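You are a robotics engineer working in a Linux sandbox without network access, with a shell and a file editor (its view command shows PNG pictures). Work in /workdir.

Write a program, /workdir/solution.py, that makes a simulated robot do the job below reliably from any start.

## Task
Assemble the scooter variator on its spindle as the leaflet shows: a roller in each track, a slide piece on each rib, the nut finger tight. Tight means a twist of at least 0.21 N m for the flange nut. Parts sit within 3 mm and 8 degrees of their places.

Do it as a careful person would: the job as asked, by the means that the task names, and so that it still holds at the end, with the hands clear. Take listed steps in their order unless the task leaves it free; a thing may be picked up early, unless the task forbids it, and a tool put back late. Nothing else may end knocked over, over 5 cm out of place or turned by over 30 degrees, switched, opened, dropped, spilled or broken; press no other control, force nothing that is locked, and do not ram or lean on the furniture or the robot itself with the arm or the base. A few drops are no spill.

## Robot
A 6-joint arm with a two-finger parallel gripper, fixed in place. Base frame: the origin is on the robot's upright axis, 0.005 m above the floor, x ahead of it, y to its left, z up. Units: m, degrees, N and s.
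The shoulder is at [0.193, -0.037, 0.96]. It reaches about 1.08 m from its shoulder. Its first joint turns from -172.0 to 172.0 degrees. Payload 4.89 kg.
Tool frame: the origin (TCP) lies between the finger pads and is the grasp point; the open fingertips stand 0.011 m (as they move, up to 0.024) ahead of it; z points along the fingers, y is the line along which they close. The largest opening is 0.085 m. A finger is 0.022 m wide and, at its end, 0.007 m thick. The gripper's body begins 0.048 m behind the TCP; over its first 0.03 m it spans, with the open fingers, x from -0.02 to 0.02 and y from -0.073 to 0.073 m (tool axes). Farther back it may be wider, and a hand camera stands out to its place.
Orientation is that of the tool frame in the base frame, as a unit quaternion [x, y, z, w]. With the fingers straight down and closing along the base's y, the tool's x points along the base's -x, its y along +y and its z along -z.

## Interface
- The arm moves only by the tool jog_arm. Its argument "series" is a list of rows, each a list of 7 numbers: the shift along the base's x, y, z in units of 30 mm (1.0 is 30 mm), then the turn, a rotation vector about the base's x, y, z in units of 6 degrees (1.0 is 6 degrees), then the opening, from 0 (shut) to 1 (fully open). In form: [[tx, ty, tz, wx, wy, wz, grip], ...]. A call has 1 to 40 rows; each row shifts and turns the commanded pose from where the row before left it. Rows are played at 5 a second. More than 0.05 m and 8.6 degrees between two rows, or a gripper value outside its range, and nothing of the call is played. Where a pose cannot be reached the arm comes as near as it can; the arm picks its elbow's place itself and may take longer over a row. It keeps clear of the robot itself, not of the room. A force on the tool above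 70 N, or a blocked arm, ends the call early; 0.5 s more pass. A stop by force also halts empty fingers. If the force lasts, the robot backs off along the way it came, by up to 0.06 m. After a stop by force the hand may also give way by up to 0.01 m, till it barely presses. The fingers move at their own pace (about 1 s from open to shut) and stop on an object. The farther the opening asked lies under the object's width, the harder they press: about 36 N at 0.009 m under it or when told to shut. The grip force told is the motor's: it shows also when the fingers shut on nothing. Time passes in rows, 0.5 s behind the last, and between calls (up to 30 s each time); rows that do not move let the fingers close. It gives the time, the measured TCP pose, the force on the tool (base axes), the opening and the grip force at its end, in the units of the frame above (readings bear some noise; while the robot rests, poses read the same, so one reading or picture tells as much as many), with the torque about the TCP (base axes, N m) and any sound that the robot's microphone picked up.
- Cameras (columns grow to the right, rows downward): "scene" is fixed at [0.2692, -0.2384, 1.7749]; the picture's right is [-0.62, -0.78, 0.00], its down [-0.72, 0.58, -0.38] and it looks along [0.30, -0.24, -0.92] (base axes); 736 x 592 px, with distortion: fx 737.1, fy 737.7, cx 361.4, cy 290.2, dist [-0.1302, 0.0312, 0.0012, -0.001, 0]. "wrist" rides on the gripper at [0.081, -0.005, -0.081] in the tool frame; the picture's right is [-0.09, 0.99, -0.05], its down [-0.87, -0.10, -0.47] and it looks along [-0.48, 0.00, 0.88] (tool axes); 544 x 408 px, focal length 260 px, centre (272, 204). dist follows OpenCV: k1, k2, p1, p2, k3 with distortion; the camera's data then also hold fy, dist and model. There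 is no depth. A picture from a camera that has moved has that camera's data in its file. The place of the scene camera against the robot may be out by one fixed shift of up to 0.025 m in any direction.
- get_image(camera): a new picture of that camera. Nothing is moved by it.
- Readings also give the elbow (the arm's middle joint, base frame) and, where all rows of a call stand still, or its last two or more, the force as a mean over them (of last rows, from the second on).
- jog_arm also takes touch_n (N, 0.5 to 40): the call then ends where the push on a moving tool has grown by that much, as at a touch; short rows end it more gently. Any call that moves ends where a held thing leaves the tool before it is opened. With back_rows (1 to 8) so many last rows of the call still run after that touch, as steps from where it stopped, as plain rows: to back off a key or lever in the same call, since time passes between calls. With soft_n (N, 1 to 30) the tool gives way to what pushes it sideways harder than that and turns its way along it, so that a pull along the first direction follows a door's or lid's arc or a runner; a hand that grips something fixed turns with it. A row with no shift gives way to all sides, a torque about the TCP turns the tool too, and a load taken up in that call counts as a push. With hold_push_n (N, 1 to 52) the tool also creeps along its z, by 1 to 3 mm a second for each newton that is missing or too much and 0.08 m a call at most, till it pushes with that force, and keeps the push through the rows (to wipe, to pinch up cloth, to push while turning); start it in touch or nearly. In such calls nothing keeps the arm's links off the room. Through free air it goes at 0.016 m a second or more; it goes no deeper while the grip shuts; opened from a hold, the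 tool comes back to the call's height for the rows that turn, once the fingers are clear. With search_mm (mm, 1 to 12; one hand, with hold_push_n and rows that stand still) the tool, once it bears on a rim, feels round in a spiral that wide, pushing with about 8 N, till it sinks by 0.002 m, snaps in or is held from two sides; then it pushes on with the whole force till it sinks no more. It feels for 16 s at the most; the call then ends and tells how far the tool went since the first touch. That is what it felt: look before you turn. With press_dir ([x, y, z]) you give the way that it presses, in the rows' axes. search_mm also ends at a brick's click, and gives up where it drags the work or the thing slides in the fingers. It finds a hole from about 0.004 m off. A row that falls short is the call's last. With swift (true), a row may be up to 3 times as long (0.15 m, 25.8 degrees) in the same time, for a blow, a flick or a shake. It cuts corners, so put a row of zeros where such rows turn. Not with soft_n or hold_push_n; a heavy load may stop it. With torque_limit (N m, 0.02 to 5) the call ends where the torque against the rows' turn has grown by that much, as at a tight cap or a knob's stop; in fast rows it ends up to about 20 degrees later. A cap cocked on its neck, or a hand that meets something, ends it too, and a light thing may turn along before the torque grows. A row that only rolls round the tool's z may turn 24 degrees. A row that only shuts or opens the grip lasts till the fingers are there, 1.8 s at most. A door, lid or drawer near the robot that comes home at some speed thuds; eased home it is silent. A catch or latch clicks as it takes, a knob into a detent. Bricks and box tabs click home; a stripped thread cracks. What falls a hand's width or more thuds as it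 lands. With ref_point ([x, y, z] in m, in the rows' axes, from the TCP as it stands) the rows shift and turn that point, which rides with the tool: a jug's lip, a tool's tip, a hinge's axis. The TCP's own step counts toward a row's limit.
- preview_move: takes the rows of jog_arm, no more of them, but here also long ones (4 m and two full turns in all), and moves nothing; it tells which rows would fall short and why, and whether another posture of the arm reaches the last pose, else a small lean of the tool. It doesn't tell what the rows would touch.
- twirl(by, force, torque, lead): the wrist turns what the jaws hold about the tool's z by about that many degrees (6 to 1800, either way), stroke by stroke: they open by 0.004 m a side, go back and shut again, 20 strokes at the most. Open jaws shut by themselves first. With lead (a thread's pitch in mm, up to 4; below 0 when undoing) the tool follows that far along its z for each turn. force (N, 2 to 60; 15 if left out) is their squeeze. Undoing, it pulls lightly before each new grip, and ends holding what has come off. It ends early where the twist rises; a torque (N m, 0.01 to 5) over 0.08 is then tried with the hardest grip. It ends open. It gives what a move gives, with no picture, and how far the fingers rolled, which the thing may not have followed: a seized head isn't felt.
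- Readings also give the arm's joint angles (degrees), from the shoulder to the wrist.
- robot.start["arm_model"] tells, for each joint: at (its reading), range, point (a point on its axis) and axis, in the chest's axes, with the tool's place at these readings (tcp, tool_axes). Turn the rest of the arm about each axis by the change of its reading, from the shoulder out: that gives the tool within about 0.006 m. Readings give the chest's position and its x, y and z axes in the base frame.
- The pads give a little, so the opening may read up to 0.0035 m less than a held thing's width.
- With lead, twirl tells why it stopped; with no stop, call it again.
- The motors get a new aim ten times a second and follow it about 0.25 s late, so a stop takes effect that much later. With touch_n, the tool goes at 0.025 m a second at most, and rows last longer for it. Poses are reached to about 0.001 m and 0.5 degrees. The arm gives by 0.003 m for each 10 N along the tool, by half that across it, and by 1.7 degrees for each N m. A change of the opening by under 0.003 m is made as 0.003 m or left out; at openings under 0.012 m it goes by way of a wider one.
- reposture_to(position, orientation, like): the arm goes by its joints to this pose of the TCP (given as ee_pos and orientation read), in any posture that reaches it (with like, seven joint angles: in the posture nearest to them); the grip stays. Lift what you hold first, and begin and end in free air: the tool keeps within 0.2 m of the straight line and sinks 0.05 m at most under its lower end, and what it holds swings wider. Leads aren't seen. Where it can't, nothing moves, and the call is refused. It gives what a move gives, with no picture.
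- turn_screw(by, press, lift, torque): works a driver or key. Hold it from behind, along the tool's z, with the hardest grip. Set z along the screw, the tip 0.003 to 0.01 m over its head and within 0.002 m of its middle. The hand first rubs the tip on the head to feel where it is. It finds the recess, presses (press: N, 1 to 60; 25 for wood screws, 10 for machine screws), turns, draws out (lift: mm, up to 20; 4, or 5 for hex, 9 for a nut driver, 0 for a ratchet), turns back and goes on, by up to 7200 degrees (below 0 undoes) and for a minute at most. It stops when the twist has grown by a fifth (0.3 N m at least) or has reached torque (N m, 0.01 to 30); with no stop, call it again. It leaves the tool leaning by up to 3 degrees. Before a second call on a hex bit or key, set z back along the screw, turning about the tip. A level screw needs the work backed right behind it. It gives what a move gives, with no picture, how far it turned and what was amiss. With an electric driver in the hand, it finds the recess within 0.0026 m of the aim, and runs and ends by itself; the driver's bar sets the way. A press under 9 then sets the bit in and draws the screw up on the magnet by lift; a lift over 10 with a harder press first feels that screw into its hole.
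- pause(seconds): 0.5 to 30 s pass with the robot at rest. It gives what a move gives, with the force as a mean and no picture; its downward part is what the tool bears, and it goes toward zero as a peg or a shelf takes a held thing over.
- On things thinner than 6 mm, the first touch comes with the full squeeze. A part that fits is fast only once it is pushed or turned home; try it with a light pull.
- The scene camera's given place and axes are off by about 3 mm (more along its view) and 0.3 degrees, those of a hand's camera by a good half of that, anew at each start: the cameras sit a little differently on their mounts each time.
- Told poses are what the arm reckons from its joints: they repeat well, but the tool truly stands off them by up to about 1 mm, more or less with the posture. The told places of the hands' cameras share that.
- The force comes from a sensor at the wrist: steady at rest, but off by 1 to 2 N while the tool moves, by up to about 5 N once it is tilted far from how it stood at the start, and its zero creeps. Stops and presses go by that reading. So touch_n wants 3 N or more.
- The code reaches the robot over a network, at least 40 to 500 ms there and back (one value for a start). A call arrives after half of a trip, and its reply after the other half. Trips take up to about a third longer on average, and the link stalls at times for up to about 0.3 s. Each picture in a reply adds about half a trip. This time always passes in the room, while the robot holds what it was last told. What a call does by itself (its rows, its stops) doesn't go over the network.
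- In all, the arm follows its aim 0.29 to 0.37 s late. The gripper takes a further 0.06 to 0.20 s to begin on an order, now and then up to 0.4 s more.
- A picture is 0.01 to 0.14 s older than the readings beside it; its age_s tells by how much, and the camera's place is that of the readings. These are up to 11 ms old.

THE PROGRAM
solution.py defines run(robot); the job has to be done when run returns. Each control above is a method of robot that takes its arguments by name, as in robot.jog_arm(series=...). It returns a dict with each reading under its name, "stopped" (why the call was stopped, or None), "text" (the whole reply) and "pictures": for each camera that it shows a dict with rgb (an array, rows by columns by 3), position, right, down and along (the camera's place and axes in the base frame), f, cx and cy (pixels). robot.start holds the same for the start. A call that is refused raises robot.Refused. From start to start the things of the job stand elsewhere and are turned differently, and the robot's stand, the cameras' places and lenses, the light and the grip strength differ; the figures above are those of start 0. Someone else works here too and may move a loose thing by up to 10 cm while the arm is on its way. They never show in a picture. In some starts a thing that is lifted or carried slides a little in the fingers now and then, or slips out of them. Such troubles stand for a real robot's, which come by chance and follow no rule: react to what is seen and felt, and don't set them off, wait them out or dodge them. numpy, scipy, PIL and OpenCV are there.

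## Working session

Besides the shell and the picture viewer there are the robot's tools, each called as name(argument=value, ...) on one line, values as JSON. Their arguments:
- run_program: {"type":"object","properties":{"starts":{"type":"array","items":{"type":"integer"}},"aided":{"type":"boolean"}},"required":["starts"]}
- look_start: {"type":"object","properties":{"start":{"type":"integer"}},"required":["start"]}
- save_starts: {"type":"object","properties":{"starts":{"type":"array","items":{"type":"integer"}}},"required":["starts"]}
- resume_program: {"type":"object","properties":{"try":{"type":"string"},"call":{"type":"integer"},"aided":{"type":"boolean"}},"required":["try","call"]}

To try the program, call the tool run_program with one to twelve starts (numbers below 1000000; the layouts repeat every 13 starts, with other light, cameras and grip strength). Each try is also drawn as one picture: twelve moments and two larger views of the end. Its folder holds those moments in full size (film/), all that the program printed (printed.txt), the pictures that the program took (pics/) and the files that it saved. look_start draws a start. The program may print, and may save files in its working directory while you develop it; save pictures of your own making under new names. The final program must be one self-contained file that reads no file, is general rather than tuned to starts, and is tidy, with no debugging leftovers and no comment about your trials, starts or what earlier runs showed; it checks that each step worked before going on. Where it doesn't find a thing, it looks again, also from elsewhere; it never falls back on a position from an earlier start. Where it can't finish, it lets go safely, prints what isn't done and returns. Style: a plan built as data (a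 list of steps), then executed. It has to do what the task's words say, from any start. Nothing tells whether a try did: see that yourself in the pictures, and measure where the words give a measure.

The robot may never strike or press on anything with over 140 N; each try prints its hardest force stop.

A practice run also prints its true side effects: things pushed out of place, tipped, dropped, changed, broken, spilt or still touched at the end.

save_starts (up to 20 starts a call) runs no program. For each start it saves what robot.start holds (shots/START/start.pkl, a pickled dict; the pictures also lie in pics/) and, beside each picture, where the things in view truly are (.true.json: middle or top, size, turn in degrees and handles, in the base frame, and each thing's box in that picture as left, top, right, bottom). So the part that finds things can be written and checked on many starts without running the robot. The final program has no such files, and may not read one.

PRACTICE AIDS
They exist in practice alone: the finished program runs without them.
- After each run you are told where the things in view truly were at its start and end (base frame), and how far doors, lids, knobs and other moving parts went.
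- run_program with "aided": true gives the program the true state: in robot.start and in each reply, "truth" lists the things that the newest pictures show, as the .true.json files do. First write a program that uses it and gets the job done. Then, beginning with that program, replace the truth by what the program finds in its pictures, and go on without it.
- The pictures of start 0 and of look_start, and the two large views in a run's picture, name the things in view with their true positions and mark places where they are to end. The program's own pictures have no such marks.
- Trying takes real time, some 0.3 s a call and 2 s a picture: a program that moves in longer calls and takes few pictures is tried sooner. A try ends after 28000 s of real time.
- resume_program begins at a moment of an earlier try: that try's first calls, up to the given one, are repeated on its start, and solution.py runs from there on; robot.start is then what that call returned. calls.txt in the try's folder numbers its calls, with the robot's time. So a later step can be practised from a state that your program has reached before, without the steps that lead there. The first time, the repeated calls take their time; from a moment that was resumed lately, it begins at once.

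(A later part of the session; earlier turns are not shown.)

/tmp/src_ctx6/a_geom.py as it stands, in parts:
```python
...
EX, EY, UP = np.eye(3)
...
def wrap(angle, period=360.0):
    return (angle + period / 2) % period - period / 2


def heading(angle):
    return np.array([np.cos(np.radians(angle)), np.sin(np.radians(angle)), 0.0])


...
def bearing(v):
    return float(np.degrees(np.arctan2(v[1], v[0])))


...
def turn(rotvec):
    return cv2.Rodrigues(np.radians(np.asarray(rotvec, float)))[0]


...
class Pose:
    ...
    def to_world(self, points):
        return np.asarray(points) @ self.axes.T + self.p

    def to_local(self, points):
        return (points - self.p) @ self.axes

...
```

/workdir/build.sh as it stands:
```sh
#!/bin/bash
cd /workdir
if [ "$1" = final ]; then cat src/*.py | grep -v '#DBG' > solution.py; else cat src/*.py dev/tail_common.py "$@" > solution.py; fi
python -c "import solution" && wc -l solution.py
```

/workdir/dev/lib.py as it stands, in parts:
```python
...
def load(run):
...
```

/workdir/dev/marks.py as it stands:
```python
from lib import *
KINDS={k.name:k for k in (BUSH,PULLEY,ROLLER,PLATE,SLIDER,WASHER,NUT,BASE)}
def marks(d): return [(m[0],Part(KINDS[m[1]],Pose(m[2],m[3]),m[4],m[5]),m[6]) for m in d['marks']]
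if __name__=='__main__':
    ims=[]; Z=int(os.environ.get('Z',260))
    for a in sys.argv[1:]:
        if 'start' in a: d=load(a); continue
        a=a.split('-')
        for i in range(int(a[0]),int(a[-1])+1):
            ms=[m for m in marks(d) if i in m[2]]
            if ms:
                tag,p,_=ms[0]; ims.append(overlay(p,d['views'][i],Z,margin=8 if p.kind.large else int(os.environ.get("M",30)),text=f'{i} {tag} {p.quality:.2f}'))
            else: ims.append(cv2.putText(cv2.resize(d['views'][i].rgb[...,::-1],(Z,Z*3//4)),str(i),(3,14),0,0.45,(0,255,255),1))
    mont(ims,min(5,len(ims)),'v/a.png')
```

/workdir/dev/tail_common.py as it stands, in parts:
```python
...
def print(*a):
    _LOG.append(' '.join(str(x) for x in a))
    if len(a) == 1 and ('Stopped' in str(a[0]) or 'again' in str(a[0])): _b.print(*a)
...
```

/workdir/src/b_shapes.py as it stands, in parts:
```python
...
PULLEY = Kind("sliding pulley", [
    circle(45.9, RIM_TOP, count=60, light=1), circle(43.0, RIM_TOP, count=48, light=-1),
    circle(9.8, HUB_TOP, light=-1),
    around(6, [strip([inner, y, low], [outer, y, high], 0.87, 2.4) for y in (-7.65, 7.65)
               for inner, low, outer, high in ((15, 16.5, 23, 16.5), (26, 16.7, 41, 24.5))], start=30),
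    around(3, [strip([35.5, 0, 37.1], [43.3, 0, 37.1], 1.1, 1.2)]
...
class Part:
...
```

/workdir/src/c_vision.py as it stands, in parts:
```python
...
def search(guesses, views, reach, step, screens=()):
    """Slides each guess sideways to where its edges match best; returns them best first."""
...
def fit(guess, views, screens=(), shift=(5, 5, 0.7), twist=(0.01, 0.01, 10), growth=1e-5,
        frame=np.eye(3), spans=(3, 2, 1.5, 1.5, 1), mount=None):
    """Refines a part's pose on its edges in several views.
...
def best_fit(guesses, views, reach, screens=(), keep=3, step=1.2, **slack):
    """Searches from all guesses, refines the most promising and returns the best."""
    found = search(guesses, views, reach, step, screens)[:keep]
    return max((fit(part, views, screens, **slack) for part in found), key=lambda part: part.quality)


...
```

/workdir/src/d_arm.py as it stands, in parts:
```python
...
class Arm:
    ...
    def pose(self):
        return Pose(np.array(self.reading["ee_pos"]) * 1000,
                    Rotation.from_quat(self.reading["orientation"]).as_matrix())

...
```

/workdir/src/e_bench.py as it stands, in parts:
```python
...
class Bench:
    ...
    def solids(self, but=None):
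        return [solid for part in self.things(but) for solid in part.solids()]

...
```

View /workdir/v/a.png

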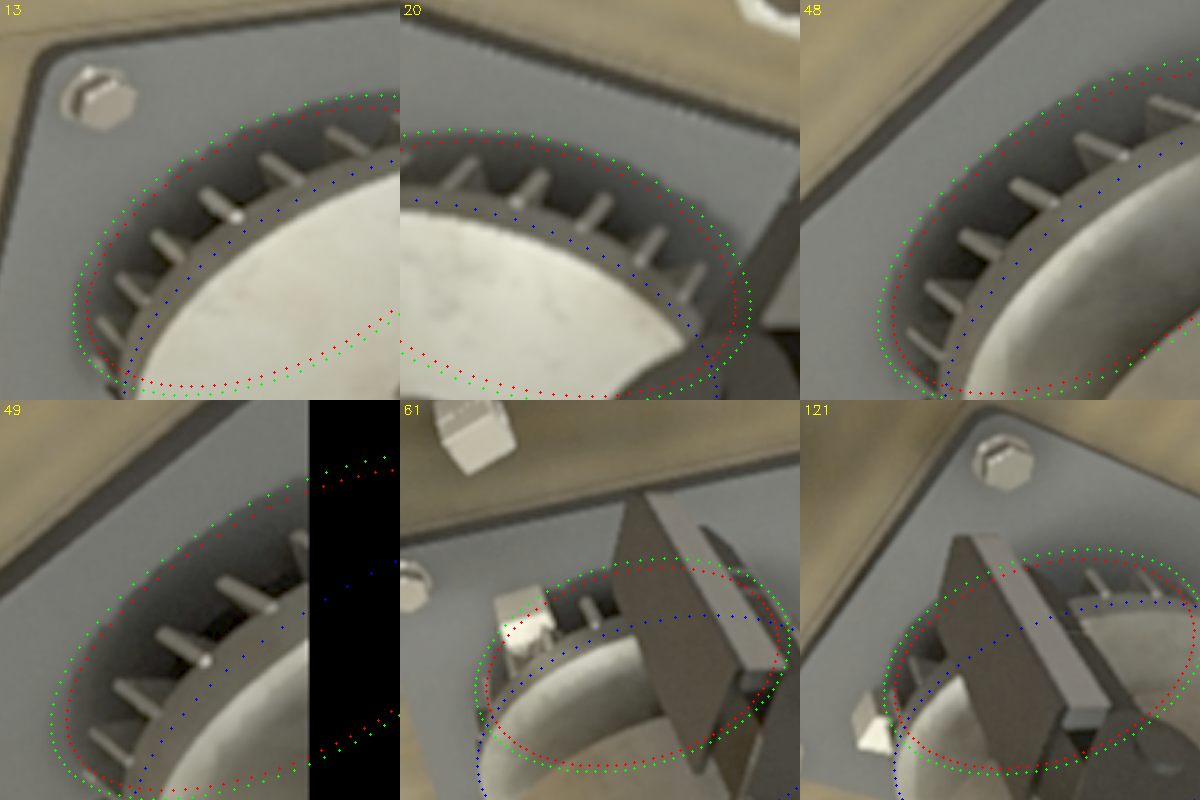

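```bash
cd /workdir; grep -n -A22 "inspect roller \[60" runs/028_start52/log.txt | cut -c1-190; M=40 Z=240 python dev/marks.py 028_start52 60-68; echo; grep -h -A1 "true up" runs/02[58]_*/log.txt | grep -v '^--' | paste - - | cut -c1-110 | head -50; head -3 runs/028_start43/calls.txt | cut -c1-200; awk '{ if ($0 ~ /./) print }' runs/028_start43/calls.txt | sed -n 215,240p | cut -c1-220
```

```text
63:inspect roller [60, 61] q 0.84 moved [-0.87  0.03 -0.37] foot -0.3 lean 7.6 tilt 82
64-  not level 0.72
65-pick roller final True lean [ 1. -8.  0.] roll -18 open 20.5 tips 8.9
66-  left -0.6 width 12.8 view 62 q 0.76 before [-9.25  0.18 26.87] after [-9.61  0.   26.87] dyaw 1.4
67-  in hand 63 [ 0.01 -0.    0.1 ] [ 0.   -0.02 -0.7 ] q 0.78 0.81 px 0.2 open 12.8 
68-     pulley [0.97 0.49] 0.6 q 0.61
69-  bears, left 2.98 [ 0.09  2.98 -0.22] stopped in row 3: the force on
70-  bears, left 2.88 [-0.03  2.88  1.03] stopped in row 4: the force on
71-  bears, left 2.78 [-0.51  2.78 -0.61] stopped in row 4: the force on
72-  bears, left 3.18 [0.19 3.18 0.28] stopped in row 4: the force on
73-     pulley [-0.09  0.37] -1.2 q 0.78
74-  confirm BAD roller [64, 65] q 0.70 [-0.33  0.33  2.22] lean 48.8 r 21.5 z 58.8 t 432.3
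75-     pulley [0.04 0.13] -1.1 q 0.74
76-  confirm BAD roller [66, 67] q 0.76 [-0.8   0.54  2.64] lean 52.2 r 21.0 z 59.2 t 437.8
77-     pulley [0.09 0.28] -1.1 q 0.79
78-  confirm BAD roller [68, 69] q 0.74 [-0.82  0.43  2.82] lean 52.7 r 21.0 z 59.3 t 443.2
79-roller 6 into a track: the part does not sit in its seat; trying again
80-     pulley [-0.2  0.3] -1.1 q 0.68
81-stock [('roller', np.float64(0.52))] 7 of 7
82-     pulley [0.19 0.09] -1.1 q 0.74
83-  confirm BAD roller [76, 77] q 0.71 [-1.51  0.23  2.71] lean 51.2 r 20.9 z 59.2 t 486.1
84-     pulley [-0.01  0.3 ] -1.1 q 0.76
85-  confirm BAD roller [78, 79] q 0.69 [-0.99  0.03  1.16] lean 49.4 r 21.5 z 57.7 t 491.6

true up sliding pulley [ 0.17  0.22 -0.  ] -8.0	     pulley [ 0.67 -0.04] -8.2 q 0.68
true up sliding pulley [-0.56 -0.36  0.  ] -8.2	     pulley [-0.06  0.26] -8.0 q 0.69
true up sliding pulley [ 0.44 -0.18 -0.  ] -7.0	     pulley [-0.23  0.45] -7.0 q 0.76
true up sliding pulley [ 0.45 -0.22 -0.  ] -7.0	     pulley [-0.38  0.37] -6.9 q 0.74
true up sliding pulley [-0.25  0.67  0.  ] -0.8	     pulley [-0.48 -0.3 ] -0.8 q 0.71
true up sliding pulley [-0.65 -0.53 -0.  ] 1.2	     pulley [ 0.54 -0.49] 1.2 q 0.81
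true up sliding pulley [ 0.6  -1.21 -0.  ] 5.2	     pulley [0.87 0.83] 5.2 q 0.75
true up sliding pulley [ 0.75 -0.94 -0.  ] 5.2	     pulley [0.77 0.72] 5.1 q 0.79
true up sliding pulley [ 0.62 -0.33 -0.  ] 8.4	     pulley [0.33 0.53] 8.5 q 0.81
true up sliding pulley [ 0.5  -0.37 -0.  ] 8.5	     pulley [0.31 0.68] 8.5 q 0.79
true up sliding pulley [-0.22  0.18  0.  ] 6.5	     pulley [0.   0.11] 6.5 q 0.77
true up sliding pulley [ 0.11 -0.01 -0.  ] 6.5	     pulley [0.11 0.03] 6.6 q 0.83
true up sliding pulley [-0.23 -0.48  0.  ] 6.8	     pulley [ 0.3  -0.04] 6.9 q 0.76
true up sliding pulley [-0.06 -0.29 -0.  ] 6.9	     pulley [0.36 0.01] 6.9 q 0.76
true up sliding pulley [-0.38  0.73 -0.  ] -4.6	     pulley [-0.07  0.49] -4.5 q 0.71
true up sliding pulley [ 0.49  0.02 -0.  ] -4.5	     pulley [-0.27  0.78] -4.3 q 0.83
true up sliding pulley [ 0.29 -0.02 -0.  ] -4.7	     pulley [-0.11  0.82] -4.4 q 0.81
true up sliding pulley [ 0.83  0.01 -0.  ] -4.4	     pulley [-0.08  0.72] -4.4 q 0.81
true up sliding pulley [ 0.37  0.17 -0.  ] -4.1	     pulley [-0.28  0.37] -3.9 q 0.80
true up sliding pulley [ 0.4   0.24 -0.  ] -3.9	     pulley [-0.13  0.18] -3.7 q 0.80
true up sliding pulley [-0.6  0.8 -0. ] -3.5	     pulley [-0.55 -0.26] -3.4 q 0.81
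true up sliding pulley [ 0.69  0.   -0.  ] 5.2	     pulley [0.22 0.49] 5.1 q 0.80
true up sliding pulley [ 0.53 -0.09 -0.  ] 5.1	     pulley [0.2  0.16] 5.1 q 0.78
true up sliding pulley [0.14 0.66 0.  ] 7.5	     pulley [-0.8   0.18] 7.4 q 0.80
true up sliding pulley [-0.02  0.82  0.  ] 7.4	     pulley [-0.64  0.05] 7.4 q 0.79
true up sliding pulley [0.56 0.99 0.  ] 6.0	     pulley [-0.51  0.83] 6.0 q 0.82
true up sliding pulley [ 0.68  0.71 -0.  ] 6.0	     pulley [-0.48  0.8 ] 6.0 q 0.80
true up sliding pulley [-0.75  0.93  0.  ] 5.9	     pulley [-1.01 -0.04] 5.9 q 0.78
true up sliding pulley [-0.3   0.97  0.  ] 5.9	     pulley [-0.94  0.05] 5.9 q 0.76
true up sliding pulley [-0.32  0.81  0.  ] 4.7	     pulley [-0.79 -0.35] 4.7 q 0.76
true up sliding pulley [-0.53  0.68  0.  ] 4.7	     pulley [-0.83  0.03] 4.6 q 0.79
true up sliding pulley [ 0.54  0.53 -0.  ] -0.9	     pulley [-0.02  0.01] -0.7 q 0.81
true up sliding pulley [ 1.14  0.67 -0.01] -5.5	     pulley [-0.42  0.54] -5.4 q 0.75
true up sliding pulley [ 0.56  0.4  -0.  ] -5.4	     pulley [-0.19  0.32] -5.5 q 0.75
true up sliding pulley [ 0.88  0.04 -0.  ] -5.5	     pulley [-0.22  1.05] -5.6 q 0.78
true up sliding pulley [ 1.06  0.16 -0.  ] -5.6	     pulley [-0.18  1.  ] -5.6 q 0.76
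true up sliding pulley [ 0.24 -0.54  0.  ] -4.3	     pulley [0.46 0.51] -4.3 q 0.68
true up sliding pulley [ 0.49 -0.49  0.  ] -4.3	     pulley [0.44 0.59] -4.3 q 0.64
true up sliding pulley [ 0.33 -0.38  0.  ] -5.0	     pulley [0.56 0.43] -5.1 q 0.64
true up sliding pulley [ 0.4  -0.58  0.  ] -5.1	     pulley [0.41 0.35] -5.2 q 0.65
true up sliding pulley [ 0.75  0.41 -0.  ] -7.0	     pulley [-0.03  0.73] -7.0 q 0.76
true up sliding pulley [ 0.7   0.22 -0.  ] -7.0	     pulley [-0.07  0.7 ] -7.1 q 0.75
true up sliding pulley [ 0.47  0.12 -0.  ] -10.0	     pulley [0.39 0.66] -10.0 q 0.71
true up sliding pulley [ 0.74 -0.21 -0.  ] -10.0	     pulley [0.14 0.22] -10.0 q 0.74
true up sliding pulley [ 1.23 -0.47 -0.  ] -5.6	     pulley [0.5  0.65] -5.6 q 0.79
true up sliding pulley [ 0.75 -0.32 -0.  ] -5.6	     pulley [0.42 0.24] -5.4 q 0.72
true up sliding pulley [0.52 0.27 0.  ] 4.3	     pulley [-0.44  0.41] 3.8 q 0.78
true up sliding pulley [0.49 0.35 0.  ] 3.8	     pulley [-0.13  0.03] 3.9 q 0.76
true up sliding pulley [0.39 0.36 0.  ] 3.9	     pulley [-0.13  0.01] 3.9 q 0.74
true up sliding pulley [0.04 0.12 0.  ] 3.9	     pulley [-0.06  0.16] 3.9 q 0.75
1 1.0 s jog_arm
2 1.1 s get_image
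3 1.2 s get_image
215 379.8 s jog_arm
216 381.3 s jog_arm
217 381.3 s get_image
218 382.8 s jog_arm
219 382.9 s get_image
220 384.6 s jog_arm
221 384.7 s get_image
222 386.4 s jog_arm
223 386.4 s get_image
224 388.1 s jog_arm
225 388.2 s get_image
226 390.5 s jog_arm
227 390.6 s get_image
228 424.7 s jog_arm
229 426.7 s jog_arm
230 427.8 s jog_arm
231 428.8 s jog_arm
232 429.9 s jog_arm
233 430.9 s jog_arm
234 432.2 s jog_arm
235 434.0 s jog_arm
236 437.5 s jog_arm
237 440.6 s jog_arm
238 442.3 s jog_arm
239 444.1 s jog_arm
240 444.2 s get_image
```

View /workdir/v/a.png

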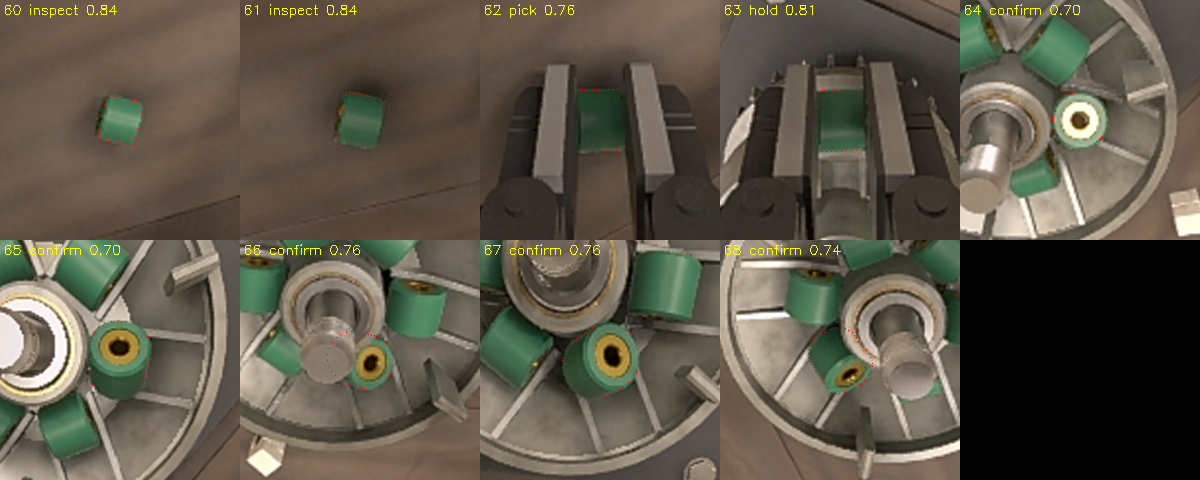

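```bash
cd /workdir; cat dev/ed.py; cat > /tmp/x.py <<'E'
import glob,re
rows=[]
for r in sorted(glob.glob('runs/0[12]*_start*')):
    if int(r[5:8])<14: continue
    try: L=open(r+'/log.txt').read().split('\n')
    except: continue
    sc=[float(x) for l in L for x in re.findall(r'scale ([\d.]+)',l)][:1]
    cur=None
    for l in L:
        if l.startswith('inspect'): ins=l
        if l.startswith('pick roller final True'): cur=dict(r=r[5:],sc=sc,b=[],ins=ins,pk=l)
        elif cur and l.startswith('  left'): cur['after']=re.search(r'after \[(.*?)\]',l).group(1).split(); cur['pl']=l.split()[1]
        elif cur and 'in hand' in l: cur['ih']=re.search(r'\[(.*?)\]',l).group(1).split(); cur['slid']='SLID' in l
        elif cur and 'bears' in l: cur['b'].append(float(l.split()[2]))
        elif cur and 'LOST' in l: cur=None
        elif cur and 'confirm' in l:
            cur['ok']='OK' in l; cur['lean']=float(re.search(r'lean ([\d.]+)',l).group(1)); rows.append(cur); cur=None
import numpy as np
print(len(rows),sum(not r['ok'] for r in rows))
print(np.histogram([r['b'][0] for r in rows if r['b']],bins=[-3,-1,-.5,0,.5,1,1.5,1.7,2,2.5,3,4,9]))
for r in rows:
    if len(r['b'])>1 or not r['ok']: print(r['r'],r['sc'],r['b'],r['ok'],r['lean'],r['pl'],r['after'],r.get('ih'),r.get('slid'),re.search(r'foot.*',r['ins']).group(0))
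x=np.array([[r['b'][0],float(r['after'][2]),float(r['ih'][2]),float(r['after'][0]),float(r['ih'][0]),r['sc'][0]] for r in rows if r['b'] and r['sc'] and 'ih' in r])
print(np.corrcoef(x.T)[0].round(2), x.mean(0).round(2), x.std(0).round(2))
E
python /tmp/x.py
```

```text
def sub(f,a,b,n=None):
    f='/workdir/src/'+f+'.py'
    s=open(f).read(); assert a in s,(f,a)
    if n is None: assert s.count(a)==1,(f,a,s.count(a))
    open(f,'w').write(s.replace(a,b))
def between(f,a,b,new):
    f='/workdir/src/'+f+'.py'
    s=open(f).read(); i=s.index(a); j=s.index(b,i+1) if b else len(s)
    open(f,'w').write(s[:i]+new+s[j:])
286 3
(array([ 3, 14, 36, 65, 88, 48, 17,  5,  6,  2,  1,  1]), array([-3. , -1. , -0.5,  0. ,  0.5,  1. ,  1.5,  1.7,  2. ,  2.5,  3. ,
        4. ,  9. ]))
014_start12 [1.0264] [2.38, 2.68, 1.98, 2.68] True 0.3 -0.4 ['-9.37', '-0.', '27.04'] ['-0.57', '0.01', '2.08'] True foot 0.3 lean 0.4 tilt 90
014_start9 [1.0309] [1.51] False 1.0 -0.1 ['10.14', '-0.', '27.17'] ['-1.06', '0.07', '3.5'] True foot 7.0 lean 1.8 tilt 92
017_start15 [1.0342] [2.06, 1.86, 1.56] True 0.4 0.5 ['-9.18', '-0.', '27.9'] ['-0.69', '0.', '0.92'] False foot 0.4 lean 0.2 tilt 90
017_start15 [1.0342] [2.77, 2.27, 3.27, 3.27] True 0.0 0.5 ['-9.59', '0.', '27.86'] ['-0.61', '-0.01', '0.59'] False foot 1.5 lean 3.3 tilt 93
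017_start19 [1.0126] [1.76, 1.66] True 0.1 0.2 ['-9.73', '0.', '27.4'] ['-0.41', '-0.01', '0.53'] False foot 0.4 lean 1.9 tilt 92
018_start18 [1.0057] [1.75, 1.85, 1.95, 1.65] True 0.7 0.6 ['-9.77', '-0.', '27.87'] ['0.12', '-0.', '0.14'] False foot 0.2 lean 0.0 tilt 90
018_start22 [1.0281] [2.33, 2.63, 2.43, 2.63] True 3.6 -0.1 ['10.1', '-0.', '27.3'] ['-1.18', '-0.04', '3.14'] False foot 6.2 lean 2.4 tilt 92
019_start26 [1.0065] [2.19, 2.09, 2.39, 1.79] True 0.7 0.8 ['-9.81', '-0.', '28.14'] ['-0.63', '0.02', '0.88'] False foot 0.6 lean 0.1 tilt 90
019_start38 [1.0251] [1.63] False 38.5 0.3 ['-9.92', '0.', '28.16'] ['0.17', '-0.', '0.01'] False foot 0.0 lean 0.4 tilt 90
024_start38 [1.0259] [1.75, 5.25, 1.95, 1.95] True 2.8 -0.1 ['10.41', '0.', '27.52'] ['-0.73', '0.06', '1.09'] False foot 11.4 lean 2.9 tilt 93
025_start39 [1.01] [3.58, 3.88, 1.18] True 1.9 -0.1 ['-9.53', '-0.', '27.05'] ['-0.78', '-0.01', '0.69'] False foot 0.3 lean 3.4 tilt 87
025_start39 [1.01] [1.97, 2.27, 2.47, 2.27] True 0.1 0.5 ['-9.75', '0.', '27.59'] ['-0.68', '0.01', '1.07'] False foot 0.6 lean 0.7 tilt 91
025_start41 [1.0335] [4.76, 2.06, 4.86, 2.66] True 2.6 0.4 ['-9.62', '0.', '27.74'] ['-0.55', '-0.01', '1.3'] False foot 1.9 lean 3.2 tilt 93
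025_start48 [1.0258] [2.0, 1.3] True 2.2 0.7 ['-9.76', '0.', '28.15'] ['-0.44', '0.', '0.61'] False foot 10.2 lean 0.8 tilt 91
028_start43 [1.0485] [2.39, 2.29, 4.79, 2.09] True 1.9 -0.1 ['-10.44', '0.', '27.34'] ['-0.45', '0.', '0.92'] False foot -0.1 lean 1.1 tilt 89
028_start50 [0.9997] [1.74, 1.44] True 0.9 0.6 ['-9.75', '0.', '27.88'] ['-0.5', '-0.', '0.31'] False foot 0.5 lean 0.8 tilt 89
028_start52 [1.0065] [2.98, 2.88, 2.78, 3.18] False 48.8 -0.6 ['-9.61', '0.', '26.87'] ['0.01', '-0.', '0.1'] False foot -0.3 lean 7.6 tilt 82
[ 1.    0.24  0.16  0.   -0.06  0.15] [ 0.64 27.3   0.64 -7.88 -0.44  1.01] [0.76 0.46 0.47 5.5  0.29 0.02]
```

```bash
cd /workdir; grep -l nudge runs/*/log.txt runs/*/solution.py | head -20; ls dev; ls runs | sed 's/_start/ /' | awk '{a[$1]=a[$1]" "$2} END{for(k in a) print k,a[k]}' | sort | tail -16; grep -B12 -A6 "confirm BAD" runs/019_start38/log.txt | head -40 | cut -c1-170
```

```text
ba0.py
ba1.py
ba2.py
base0.py
cam.py
crop.py
ed.py
lib.py
m1.py
m2.py
m3.py
m4.py
marks.py
meas.py
mont.py
s_pulley.py
s_washer.py
shape.py
st.sh
t1.py
t_again.py
t_all.py
t_board.py
t_detect.py
t_drops.py
t_finger.py
t_grips.py
t_notch.py
t_novel.py
t_pul.py
t_rain.py
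t_remark.py
t_scene.py
t_stack.py
t_stock.py
t_tilt.py
t_tint.py
t_true.py
t_washer_col.py
t_x.py
t_zoom.py
tail_aside.py
tail_common.py
tail_drop.py
tail_exp.py
tail_poke.py
tail_rain.py
tail_resume.py
tail_survey.py
tail_touch.py
tail_washer.py
011  1 3
012  1 3
013  11 12 2 4 8 9
014  12 2 4 5 8 9
015  12 3 8
016  12 3 8
017  14 15 17 19 20 21 22 23
018  13 16 18 19 20 22 23 24
019  26 27 29 30 33 38
020  0 1 2 4 6 7
021  4
022  4
023  4
024  26 27 29 30 33 38
025  39 40 41 42 43 44 45 46 47 48
028  1024 1028 43 49 50 51 52 54 57 60
  confirm OK pulley [29, 30] q 0.81 [ 0.53 -0.44  0.98] lean 0.1 r 0.6 z 38.4 t 170.6
inspect roller [31, 32] q 0.92 moved [-0.22  0.01  0.4 ] foot 0.4 lean 0.2 tilt 90
pick roller final True lean [-0. -0.  0.] roll 32 open 20.7 tips 11.4
  left 0.1 width 12.7 view 33 q 0.73 before [-9.1   0.36 27.51] after [-9.14 -0.   27.51] dyaw 0.2
  in hand 34 [-0.53 -0.02  0.59] [ 0.   -0.23 -0.57] q 0.76 0.79 px 0.2 open 12.7 
     pulley [0.38 0.63] -0.5 q 0.70
DROP again roller [-4. -7.  0.] 35
LOST None 194.7 [ 29.35 -41.47 121.14]
roller 1 into a track: the part slipped out of the fingers; trying again
     pulley [0.5 0.6] -0.2 q 0.70
stock [] 12 of 12
     pulley [0.46 0.53] -0.1 q 0.76
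  confirm BAD roller [41, 42] q 0.84 [ 0.75 -0.17  2.56] lean 36.7 r 20.6 z 59.1 t 221.5
     pulley [0.56 0.49] -0.1 q 0.84
  confirm BAD roller [43, 44] q 0.72 [ 0.67 -0.2   2.09] lean 33.4 r 20.6 z 58.7 t 226.6
     pulley [0.24 0.77] -0.1 q 0.83
  confirm BAD roller [45, 46] q 0.79 [1.05 0.14 3.18] lean 33.4 r 20.5 z 59.7 t 235.6
inspect roller [47, 48, 49, 50] q 0.82 moved [ 0.63  0.42 -0.99] foot -0.0 lean 0.1 tilt 90
pick roller final True lean [ 15. -13.   0.] roll 25 open 20.7 tips 3.7
  left -0.3 width 12.7 view 51 q 0.61 before [-9.6  -0.26 27.32] after [-9.41 -0.   27.25] dyaw 0.4
  in hand 52 [-0.62 -0.    0.66] [-0.   -0.32  0.31] q 0.74 0.78 px 0.2 open 12.7 
     pulley [0.4  0.84] -0.1 q 0.79
  bears, left -0.06 [-0.39 -0.06  0.82] stopped in row 4: the force on
     pulley [-0.29  0.29] -2.8 q 0.76
  confirm OK roller [53, 54] q 0.83 [0.11 0.91 0.87] lean 0.9 r 22.5 z 57.5 t 277.4
     pulley [-0.15  0.65] -2.8 q 0.81
  confirm BAD roller [55, 56] q 0.82 [ 1.24 -0.28  2.65] lean 35.5 r 20.8 z 59.2 t 283.5
     pulley [0.12 0.66] -2.8 q 0.79
  confirm BAD roller [57, 58] q 0.81 [ 1.17 -0.57  2.54] lean 37.4 r 20.7 z 59.1 t 291.7
     pulley [0.12 0.67] -2.9 q 0.79
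  confirm BAD roller [59, 60] q 0.79 [ 1.42 -0.65  2.7 ] lean 32.2 r 20.4 z 59.3 t 296.9
inspect roller [61, 62, 63, 64] q 0.90 moved [-1.14  0.7   0.39] foot -0.4 lean 2.7 tilt 87
pick roller final True lean [-0. -0.  0.] roll 20 open 20.7 tips 10.9
  left -0.4 width 12.7 view 65 q 0.72 before [-9.37  0.25 26.98] after [-9.47  0.   26.98] dyaw 1.3
  in hand 66 [ 0.12 -0.   -0.22] [ 0.   0.1 -0.6] q 0.79 0.80 px 0.1 open 12.7 
     pulley [-0.44  0.48] -3.1 q 0.73
  bears, left 0.33 [0.38 0.33 0.43] stopped in row 4: the force on
     pulley [0.16 0.34] -1.5 q 0.74
  confirm OK roller [67, 68] q 0.80 [0.52 0.27 0.24] lean 0.3 r 21.3 z 56.9 t 340.2
     pulley [0.26 0.52] -1.5 q 0.81
```

```bash
cd /workdir; for r in runs/*; do l=$(grep -m1 "confirm BAD roller" $r/log.txt 2>/dev/null); [ -n "$l" ] && echo "$r $(grep -c 'confirm BAD roller' $r/log.txt) $l"; done | cut -c1-150; for r in runs/*; do grep -H "search seat again roller" $r/log.txt 2>/dev/null | awk '{for(i=1;i<=NF;i++) if($i=="q" && $(i+1)>0.6) {print; exit}}'; done | cut -c1-150; cat dev/tail_resume.py dev/tail_drop.py
```

```text
runs/013_start12 2   confirm BAD roller [46, 47] q 0.45 [-1.92 -1.57  2.31] lean 0.0 r 22.6 z 59.3 t 419.9
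runs/013_start8 9   confirm BAD roller [28, 29] q 0.34 [-1.19 -0.39 -0.03] lean 0.7 r 21.4 z 56.4 t 185.7
runs/014_start9 1   confirm BAD roller [46, 47] q 0.54 [1.13 0.65 0.23] lean 1.0 r 21.2 z 56.7 t 313.9
runs/017_start23 3   confirm BAD roller [81, 82] q 0.14 [-1.01  2.99  1.94] lean 32.4 r 20.1 z 58.8 t 485.8
runs/019_start38 72   confirm BAD roller [41, 42] q 0.84 [ 0.75 -0.17  2.56] lean 36.7 r 20.6 z 59.1 t 221.5
runs/028_start52 36   confirm BAD roller [64, 65] q 0.70 [-0.33  0.33  2.22] lean 48.8 r 21.5 z 58.8 t 432.3
def _restore(robot, run):
    d = _pickle.load(open(f'/workdir/runs/{run}/views.pkl', 'rb'))
    s0 = _pickle.load(open(f'/workdir/shots/{run.split("start")[1]}/start.pkl', 'rb'))
    st = dict(robot.start); st.setdefault('arm_model', s0['arm_model']); st['pictures'] = robot.get_image(camera='wrist')['pictures']
    robot.start.update(st)
    job = Job(robot, Counter(step.arguments[0] for step in PLAN if step.action is Job.fit_part)); _JOB.append(job)
    arm = job.arm; arm.mount.p, arm.mount.axes = d['mount']; vs = []
    for x in d['views'][:10]:
        p, a = x['told']
        vs.append(View(dict(rgb=cv2.imdecode(x['rgb'], 1), f=x['f'], cx=272, cy=204, position=p / 1000, right=a[:, 0], down=a[:, 1], along=a[:, 2]), Pose(*x['tool']), arm.mount, x['opening']))
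    job.bench = Bench(Part(BASE, Pose(*d['base'][:2]), d['base'][2]), vs); job.hand = Handler(arm, job.bench); job.spindle = job.bench.base.pose
    K = {k.name: k for k in job.parts_list}
    oks = [l for l in open(f'/workdir/runs/{run}/log.txt') if 'confirm' in l]
    job.bench.fitted = [Part(K[m[1]], Pose(m[2], m[3]), m[4]).levelled() for m, l in zip([m for m in d['marks'] if m[0] == 'confirm'], oks) if 'OK' in l and d['views'][m[6][0]]['clock'] < st['clock']]
    job.bench.footprints += [m[2] for m in d['marks']]
    return job
_travel = Handler.travel; _hover = Job.hover; _DROPPED = set(); _RNG = []
def _dropping_hover(self, seats, height, outward=0):
    seat = _hover(self, seats, height, outward); arm = self.arm
    if not _RNG: _RNG.append(np.random.default_rng(int(self.bench.scale * 1e6)))
    rng = _RNG[0]; n = len(self.bench.fitted); kind = self.hand.held.kind
    if n not in _DROPPED:
        _DROPPED.add(n)
        if rng.random() < DROP.get(kind, 0):
            out = heading(rng.uniform(0, 360) if kind.centred else seat.yaw + rng.uniform(-90, 90)) * rng.choice([0, 0, 0, 10, 25, 50])
            arm.move(arm.aim.shifted(out + UP * 2))
            print('DROP again', kind.name, out.round(), len(VIEWS))
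            asked = arm.asked_opening; arm.grip(arm.opening + 5); arm.grip(asked); self.hand.check_load()
    return seat
Job.hover = _dropping_hover
DROP = {BUSH: .5, PULLEY: .35, ROLLER: .2, PLATE: .5, SLIDER: .4, WASHER: .7, NUT: .9}
```

```bash
cd /workdir/dev; cat > /tmp/x.py <<'E'
from lib import *
import re
rows=[]
for r in sorted(glob.glob('../runs/0[12]*_start*')):
    if int(r[8:11])<17: continue
    try: L=open(r+'/log.txt').read().split('\n'); d=pickle.load(open(r+'/views.pkl','rb')); B=Pose(*d['base'][:2])
    except: continue
    C={tuple(m[6]):m for m in d['marks'] if m[0]=='confirm'}
    cur=None; last=None
    for l in L:
        m=re.match(r'\s+pulley \[(.*?)\] (\S+) q (\S+)',l)
        if m:
            est=np.r_[[float(x) for x in m.group(1).split()],float(m.group(2)),float(m.group(3))]
            if cur and 'hover' not in cur: cur['hover']=est; cur['prev']=last
            last=est
        if l.startswith('pick roller final True'): cur=dict(r=r[8:],b=[])
        elif cur and 'bears' in l: cur['b'].append((float(re.search(r'\[(.*?)\]',l).group(1).split()[2]),float(l.split()[2])))
        elif cur and 'LOST' in l: cur=None
        elif cur and 'confirm' in l:
            m=C[tuple(eval(re.search(r'\[.*?\]',l).group(0)))]; p=B.to_local(m[2])
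            a=round(bearing(p)/60)*60; t=-heading(a+90)[:2]
            lat=lambda e: e[:2]@t-np.radians(e[2])*33.8
            cur.update(a=a,dprev=lat(cur['prev'])-lat(cur['hover']),dafter=lat(last)-lat(cur['hover'])); rows.append(cur); cur=None
x=np.array([[r['dprev'],r['dafter'],r['hover'][3]] for r in rows]); print(len(x),x.mean(0),x.std(0),np.percentile(abs(x[:,0]),[50,90,97,100]))
for r in rows:
    if len(r['b'])>1 or abs(r['dprev'])>1.0: print(r['r'],r['a'],'prev %.2f after %.2f qh %.2f qp %.2f'%(r['dprev'],r['dafter'],r['hover'][3],r['prev'][3]),r['b'])
for a in (-180,-120,-60,0,60,120,180):
    y=np.array([r['dprev'] for r in rows if r['a']==a]); print(a,len(y),y.mean().round(2),y.std().round(2))
E
python - < /tmp/x.py
```

```text
Traceback (most recent call last):
  File "<stdin>", line 23, in <module>
  File "<stdin>", line 22, in <lambda>
TypeError: 'NoneType' object is not subscriptable
```

```bash
cd /workdir/dev; sed -i "s/            cur.update(a=a,dprev/            if cur.get('prev') is None: cur=None; continue\n            cur.update(a=a,dprev/" /tmp/x.py; python - < /tmp/x.py
```

```text
210 [-0.08 -0.13  0.65] [0.49 1.63 0.11] [0.22 0.63 1.02 3.99]
017_start15 -120 prev 0.10 after -1.45 qh 0.72 qp 0.80 [(-0.1, 2.06), (0.39, 1.86), (-0.32, 1.56)]
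017_start15 180 prev 0.02 after -0.09 qh 0.74 qp 0.75 [(0.25, 2.77), (0.78, 2.27), (-0.39, 3.27), (-0.36, 3.27)]
017_start19 60 prev -0.29 after 0.77 qh 0.79 qp 0.75 [(-0.14, 1.76), (0.86, 1.66)]
018_start18 60 prev 0.10 after 1.02 qh 0.80 qp 0.70 [(-0.2, 1.75), (0.82, 1.85), (-0.92, 1.95), (0.37, 1.65)]
018_start22 60 prev -0.48 after 1.19 qh 0.81 qp 0.77 [(0.12, 2.33), (0.78, 2.63), (-0.54, 2.43), (0.37, 2.63)]
019_start26 180 prev 0.29 after 0.94 qh 0.73 qp 0.77 [(0.18, 2.19), (0.78, 2.09), (-0.24, 2.39), (-0.06, 1.79)]
019_start38 -60 prev -1.44 after 0.34 qh 0.74 qp 0.75 [(-0.12, 0.44)]
024_start29 -180 prev -2.38 after -1.75 qh 0.33 qp 0.71 [(0.14, 0.7)]
024_start29 -120 prev -1.10 after -0.76 qh 0.47 qp 0.68 [(0.06, -0.0)]
024_start38 60 prev -0.13 after 1.17 qh 0.79 qp 0.72 [(0.07, 1.75), (0.67, 5.25), (-0.46, 1.95), (-0.19, 1.95)]
025_start39 180 prev -0.60 after 0.89 qh 0.54 qp 0.66 [(-0.05, 1.97), (0.92, 2.27), (-0.83, 2.47), (0.15, 2.27)]
025_start39 -60 prev -1.04 after 2.79 qh 0.54 qp 0.64 [(0.09, 0.47)]
025_start48 0 prev 0.29 after -0.40 qh 0.67 qp 0.81 [(0.1, 2.0), (0.9, 1.3)]
028_start43 0 prev -0.03 after -0.06 qh 0.57 qp 0.76 [(-0.14, 2.39), (0.72, 2.29), (-1.06, 4.79), (-0.65, 2.09)]
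028_start43 -120 prev -1.10 after -0.74 qh 0.42 qp 0.64 [(0.39, 1.49)]
028_start50 -120 prev -0.49 after 0.18 qh 0.52 qp 0.64 [(0.36, 1.74), (0.45, 1.44)]
028_start52 120 prev 1.24 after 0.08 qh 0.61 qp 0.78 [(-0.22, 2.98), (1.03, 2.88), (-0.61, 2.78), (0.28, 3.18)]
028_start60 120 prev -3.99 after -7.23 qh 0.37 qp 0.83 [(0.61, 0.18)]
-180 7 -0.27 0.88
-120 32 -0.13 0.42
-60 25 -0.14 0.44
0 39 -0.05 0.32
60 35 0.03 0.34
120 39 -0.08 0.74
180 33 -0.11 0.36
```

```bash
cd /workdir; awk '$2>394 && $2<434' runs/028_start52/calls.txt | tr '\n' ';'; echo; grep -B3 "inspect roller \[60" runs/028_start52/log.txt | cut -c1-150; python - <<'E'
import pickle
d=pickle.load(open('runs/028_start52/views.pkl','rb')); print([ (i,d['views'][i]['clock']) for i in range(60,66)])
E
cat > solution.py <<'E'
import numpy as np, cv2
def run(robot):
    s=robot.start; print(s['ee_pos'],s['ft_force'],s['wrist_torque'],s['opening'],s['orientation'])
    r=robot.get_image(camera='wrist'); cv2.imwrite('w.png',r['pictures']['wrist']['rgb'][...,::-1])
    for t in r['truth']: print(t['name'],t.get('centre'),t.get('turn'))
    r=robot.get_image(camera='scene'); cv2.imwrite('s.png',r['pictures']['scene']['rgb'][...,::-1])
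E
```

```text
241 395.2 s jog_arm;242 401.3 s jog_arm;243 401.5 s get_image;244 403.2 s jog_arm;245 404.4 s jog_arm;246 405.5 s jog_arm;247 406.9 s jog_arm;248 407.8 s jog_arm;249 409.2 s jog_arm;250 410.1 s jog_arm;251 411.3 s jog_arm;252 412.4 s jog_arm;253 413.6 s jog_arm;254 414.7 s jog_arm;255 415.9 s jog_arm;256 417.3 s jog_arm;257 418.2 s jog_arm;258 419.4 s jog_arm;259 420.6 s jog_arm;260 421.9 s jog_arm;261 423.1 s jog_arm;262 424.4 s jog_arm;263 426.0 s jog_arm;264 430.5 s jog_arm;265 430.6 s get_image;266 432.3 s jog_arm;267 432.4 s get_image;
  bears, left 1.58 [-0.32  1.58  0.04] stopped in row 4: the force on
     pulley [0.33 0.54] -2.4 q 0.78
  confirm OK roller [58, 59] q 0.69 [-0.7   1.    0.15] lean 0.4 r 21.7 z 56.7 t 378.1
inspect roller [60, 61] q 0.84 moved [-0.87  0.03 -0.37] foot -0.3 lean 7.6 tilt 82
[(60, 382.7), (61, 384.5), (62, 393.3), (63, 401.3), (64, 430.5), (65, 432.3)]
```

```bash
cd /workdir; cat solution.py
```

```text
import numpy as np, cv2
def run(robot):
    s=robot.start; print(s['ee_pos'],s['ft_force'],s['wrist_torque'],s['opening'],s['orientation'])
    r=robot.get_image(camera='wrist'); cv2.imwrite('w.png',r['pictures']['wrist']['rgb'][...,::-1])
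    for t in r['truth']: print(t['name'],t.get('centre'),t.get('turn'))
    r=robot.get_image(camera='scene'); cv2.imwrite('s.png',r['pictures']['scene']['rgb'][...,::-1])
```

resume_program(try="028_start52", call=260, aided=true)

```text
start 52: the program ran to its end; ended at 422 s after 2 calls; force stops 0; side effects: va roller0 is still touched; picture: runs/029_start52/film.png
truly, at the start (base frame, m): steel drive bush middle [0.586, -0.378, 0.752], turned -45.0 degrees; sliding pulley middle [0.801, -0.302, 0.754], turned -142.0 degrees; green roller middle [0.571, -0.734, 0.743], turned 92.0 degrees; green roller middle [0.58, -0.429, 0.743], turned 90.0 degrees; green roller middle [0.639, -0.581, 0.743], turned -100.0 degrees; green roller middle [0.735, -0.324, 0.743], turned 19.0 degrees; green roller middle [0.464, -0.704, 0.743], turned 125.0 degrees; green roller middle [0.693, -0.295, 0.743], turned -176.0 degrees; gold ramp plate middle [0.845, -0.398, 0.742], turned -64.0 degrees; white slide piece middle [0.737, -0.534, 0.743], turned 177.0 degrees; white slide piece middle [0.662, -0.313, 0.743], turned 65.0 degrees; white slide piece middle [0.648, -0.28, 0.743], turned -17.0 degrees; black thrust washer middle [0.513, -0.529, 0.748], turned -158.0 degrees; flange nut middle [0.519, -0.37, 0.741], turned -50.0 degrees
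truly, at the end (base frame, m): steel drive bush middle [0.693, -0.441, 0.79], turned -47.0 degrees; sliding pulley middle [0.693, -0.442, 0.793], turned -146.0 degrees; green roller middle [0.724, -0.455, 0.803], turned -26.0 degrees; green roller middle [0.673, -0.432, 0.793], turned -26.0 degrees; green roller middle [0.712, -0.429, 0.793], turned 37.0 degrees; green roller middle [0.675, -0.454, 0.793], turned 34.0 degrees; green roller middle [0.691, -0.42, 0.793], turned -86.0 degrees; gold ramp plate middle [0.845, -0.398, 0.742], turned -64.0 degrees; white slide piece middle [0.737, -0.534, 0.743], turned 177.0 degrees; white slide piece middle [0.662, -0.313, 0.743], turned 65.0 degrees; white slide piece middle [0.648, -0.28, 0.743], turned -17.0 degrees; black thrust washer middle [0.513, -0.529, 0.748], turned -158.0 degrees; flange nut middle [0.519, -0.37, 0.741], turned -50.0 degrees; scooter variator leaflet middle [0.844, -0.647, 0.875], turned -142.0 degrees
[0.7326, -0.4595, 0.8294] [-0.7, 0.2, 1.3] [0.01, 0.04, 0.01] 0.0128 [0.98, -0.199, 0.001, 0.0]
steel drive bush [0.693, -0.441, 0.79] None
sliding pulley [0.693, -0.442, 0.793] None
green roller [0.724, -0.455, 0.803] None
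green roller [0.673, -0.432, 0.793] None
green roller [0.694, -0.463, 0.793] None
green roller [0.712, -0.429, 0.793] None
green roller [0.675, -0.454, 0.793] None
green roller [0.691, -0.42, 0.793] None
gold ramp plate [0.845, -0.398, 0.742] None
white slide piece [0.737, -0.534, 0.743] None
white slide piece [0.662, -0.313, 0.743] None
white slide piece [0.648, -0.28, 0.743] None
black thrust washer [0.513, -0.529, 0.748] None
flange nut [0.519, -0.37, 0.741] None
scooter variator leaflet [0.844, -0.647, 0.875] None
```

```bash
cd /workdir; ./build.sh; python - <<'E'
import cv2
im=cv2.imread('runs/029_start52/w.png'); cv2.imwrite('v/a.png',cv2.resize(im[150:330,160:400],None,fx=4,fy=4,interpolation=cv2.INTER_CUBIC))
E
```

```text
2133 solution.py
```

View /workdir/v/a.png

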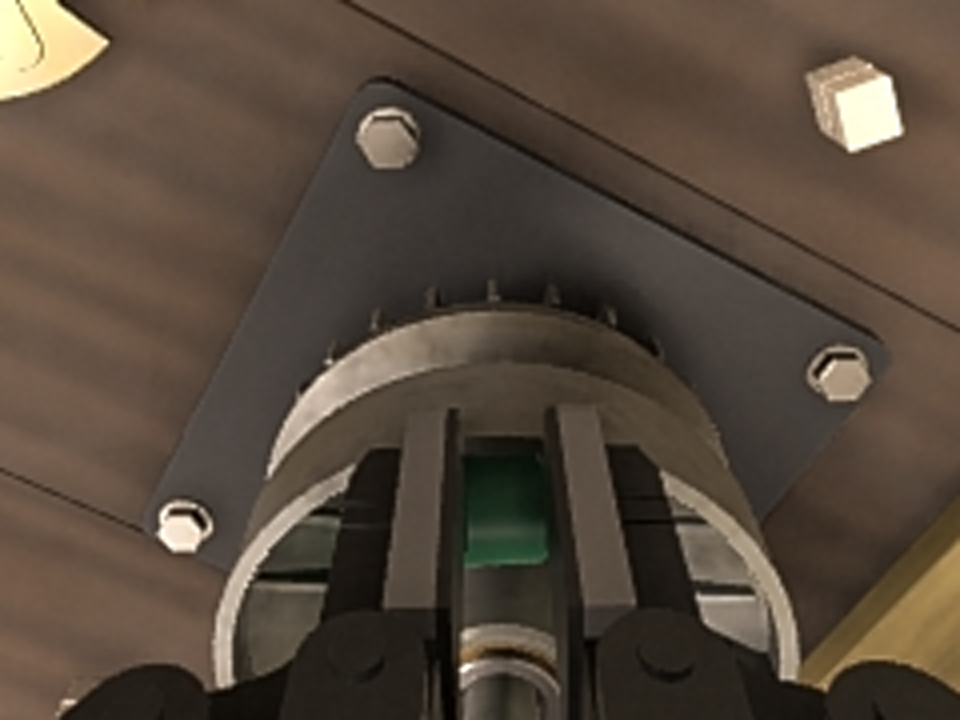

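```bash
cd /workdir/dev; grep -h -A1 "true up" ../runs/01[5-8]_*/log.txt | grep -v '^--' | paste - - | cut -c1-110 | awk 'NR%4==0' | head -14;  grep -h -A1 "true up ramp" ../runs/0[12]*/log.txt | grep -v '^--' | paste - - | cut -c1-110 | head -8; cat > t_hover.py <<'E'
from marks import *
import re
rows=[]
for r in sorted(glob.glob('../runs/02[458]*_start*')):
    try: L=open(r+'/log.txt').read().split('\n'); d=load(r[8:]); B=d['base']
    except: continue
    M=marks(d); C={tuple(m[2]):m[1] for m in M if m[0]=='confirm'}; H={m[2][0]:m[1] for m in M if m[0]=='hold'}
    P=[p for p in C.values() if p.kind is PULLEY]
    cur=None; last=None; rollers=[]
    for l in L:
        m=re.match(r'\s+pulley \[(.*?)\] (\S+) q (\S+)',l)
        if m:
            est=np.r_[[float(x) for x in m.group(1).split()],float(m.group(2)),float(m.group(3))]
            if cur and 'hover' not in cur: cur['hover']=est; cur['prev']=last
            if est[3]>.42: last=est
        if l.startswith('pick roller final True'): cur=dict(r=r[8:],b=[])
        elif cur and 'in hand' in l: cur['v']=int(l.split()[2])
        elif cur and 'bears' in l: cur['b'].append((float(re.search(r'\[(.*?)\]',l).group(1).split()[2]),float(l.split()[2])))
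        elif cur and 'LOST' in l: cur=None
        elif cur and 'confirm' in l:
            ro=C[tuple(eval(re.search(r'\[.*?\]',l).group(0)))]; a=round(bearing(B.pose.to_local(ro.pose.p))/60)*60; t=-heading(a+90)[:2]
            lat=lambda e: e[:2]@t-np.radians(e[2])*33.8
            if cur.get('prev') is not None:
                e=cur['prev']; z=B.pose.to_local(P[-1].pose.p)[2]
                pu=Part(PULLEY,Pose(B.pose.to_world([*e[:2],z]),turn(UP*(B.pose.yaw-90+e[2]))),B.scale)
                scr=H[cur['v']].solids()+B.solids()+[s for x in rollers for s in x.solids()]; V=[d['views'][cur['v']]]
                out=[]
                for f in (lambda:best_fit([pu],V,1.2,scr,shift=(1,1,.01),twist=(.01,.01,3)),lambda:fit(pu,V,scr,shift=(1,1,.01),twist=(.01,.01,.5),spans=(2,1.5,1.5,1)),lambda:fit(pu,V,scr,shift=(1,1,.01),twist=(.01,.01,.01))):
                    s=f(); out.append(lat(np.r_[B.pose.to_local(s.pose.p)[:2],wrap(s.pose.yaw-B.pose.yaw+90,120)])-lat(e))
                h=lat(cur['hover'])-lat(e) if cur['hover'][3]>.42 else 0
                rows.append([h]+out)
                if len(cur['b'])>1 or max(map(abs,rows[-1]))>.9: print(cur['r'],a,np.array(rows[-1]),[(round(x+h,2),y) for x,y in cur['b']])
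            if 'OK' in l: rollers.append(ro)
            cur=None
x=np.array(rows); print(len(x),x.mean(0),x.std(0),abs(x).max(0))
E
python t_hover.py | sed 's/np.float64//g'
```

```text
true up [ 0.73 -0.12  0.  ] -4.1	     pulley [-0.35  0.03] -0.2 q 0.77
true up [ 0.27  0.05 -0.  ] -4.8	     pulley [ 0.29 -0.17] -0.1 q 0.78
true up [0.06 0.45 0.  ] -3.5	     pulley [-0.1  -0.03] 0.1 q 0.76
true up [ 0.27  0.07 -0.  ] 5.5	     pulley [-0.26 -0.71] 0.0 q 0.76
true up [-0.13  0.75  0.  ] 0.9	     pulley [-0.01 -0.28] -0.1 q 0.74
024_start29 -120 [1.1  0.58 0.58 0.6 ] [((1.16), -0.0)]
024_start33 -120 [0.96 1.   0.68 0.68] [((0.9), -0.51)]
024_start38 60 [0.13 0.11 0.11 0.07] [((0.2), 1.75), ((0.8), 5.25), ((-0.33), 1.95), ((-0.06), 1.95)]
025_start39 0 [0.86 0.9  0.43 0.41] [((0.73), 1.08)]
025_start39 180 [ 0.6   0.38  0.01 -0.03] [((0.55), 1.97), ((1.52), 2.27), ((-0.23), 2.47), ((0.75), 2.27)]
025_start39 -60 [1.04 0.94 0.39 0.37] [((1.13), 0.47)]
025_start45 60 [-0.89 -0.96 -0.81 -0.66] [((-1.04), 1.55)]
025_start48 0 [-0.29 -0.25  0.    0.22] [((-0.19), 2.0), ((0.61), 1.3)]
028_start43 60 [-0.55 -1.24 -1.01 -0.99] [((-0.59), 1.6)]
028_start43 0 [ 0.03 -0.4  -0.2  -0.19] [((-0.11), 2.39), ((0.75), 2.29), ((-1.03), 4.79), ((-0.62), 2.09)]
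028_start50 -120 [0.49 0.41 0.2  0.17] [((0.85), 1.74), ((0.94), 1.44)]
028_start52 120 [-1.24 -0.56 -0.53 -0.59] [((-1.46), 2.98), ((-0.21), 2.88), ((-1.85), 2.78), ((-0.96), 3.18)]
028_start54 0 [ 0.93  1.   -0.09 -0.14] [((0.91), -0.02)]
125 [ 0.03  0.02 -0.    0.01] [0.41 0.37 0.27 0.27] [1.24 1.24 1.01 0.99]
```

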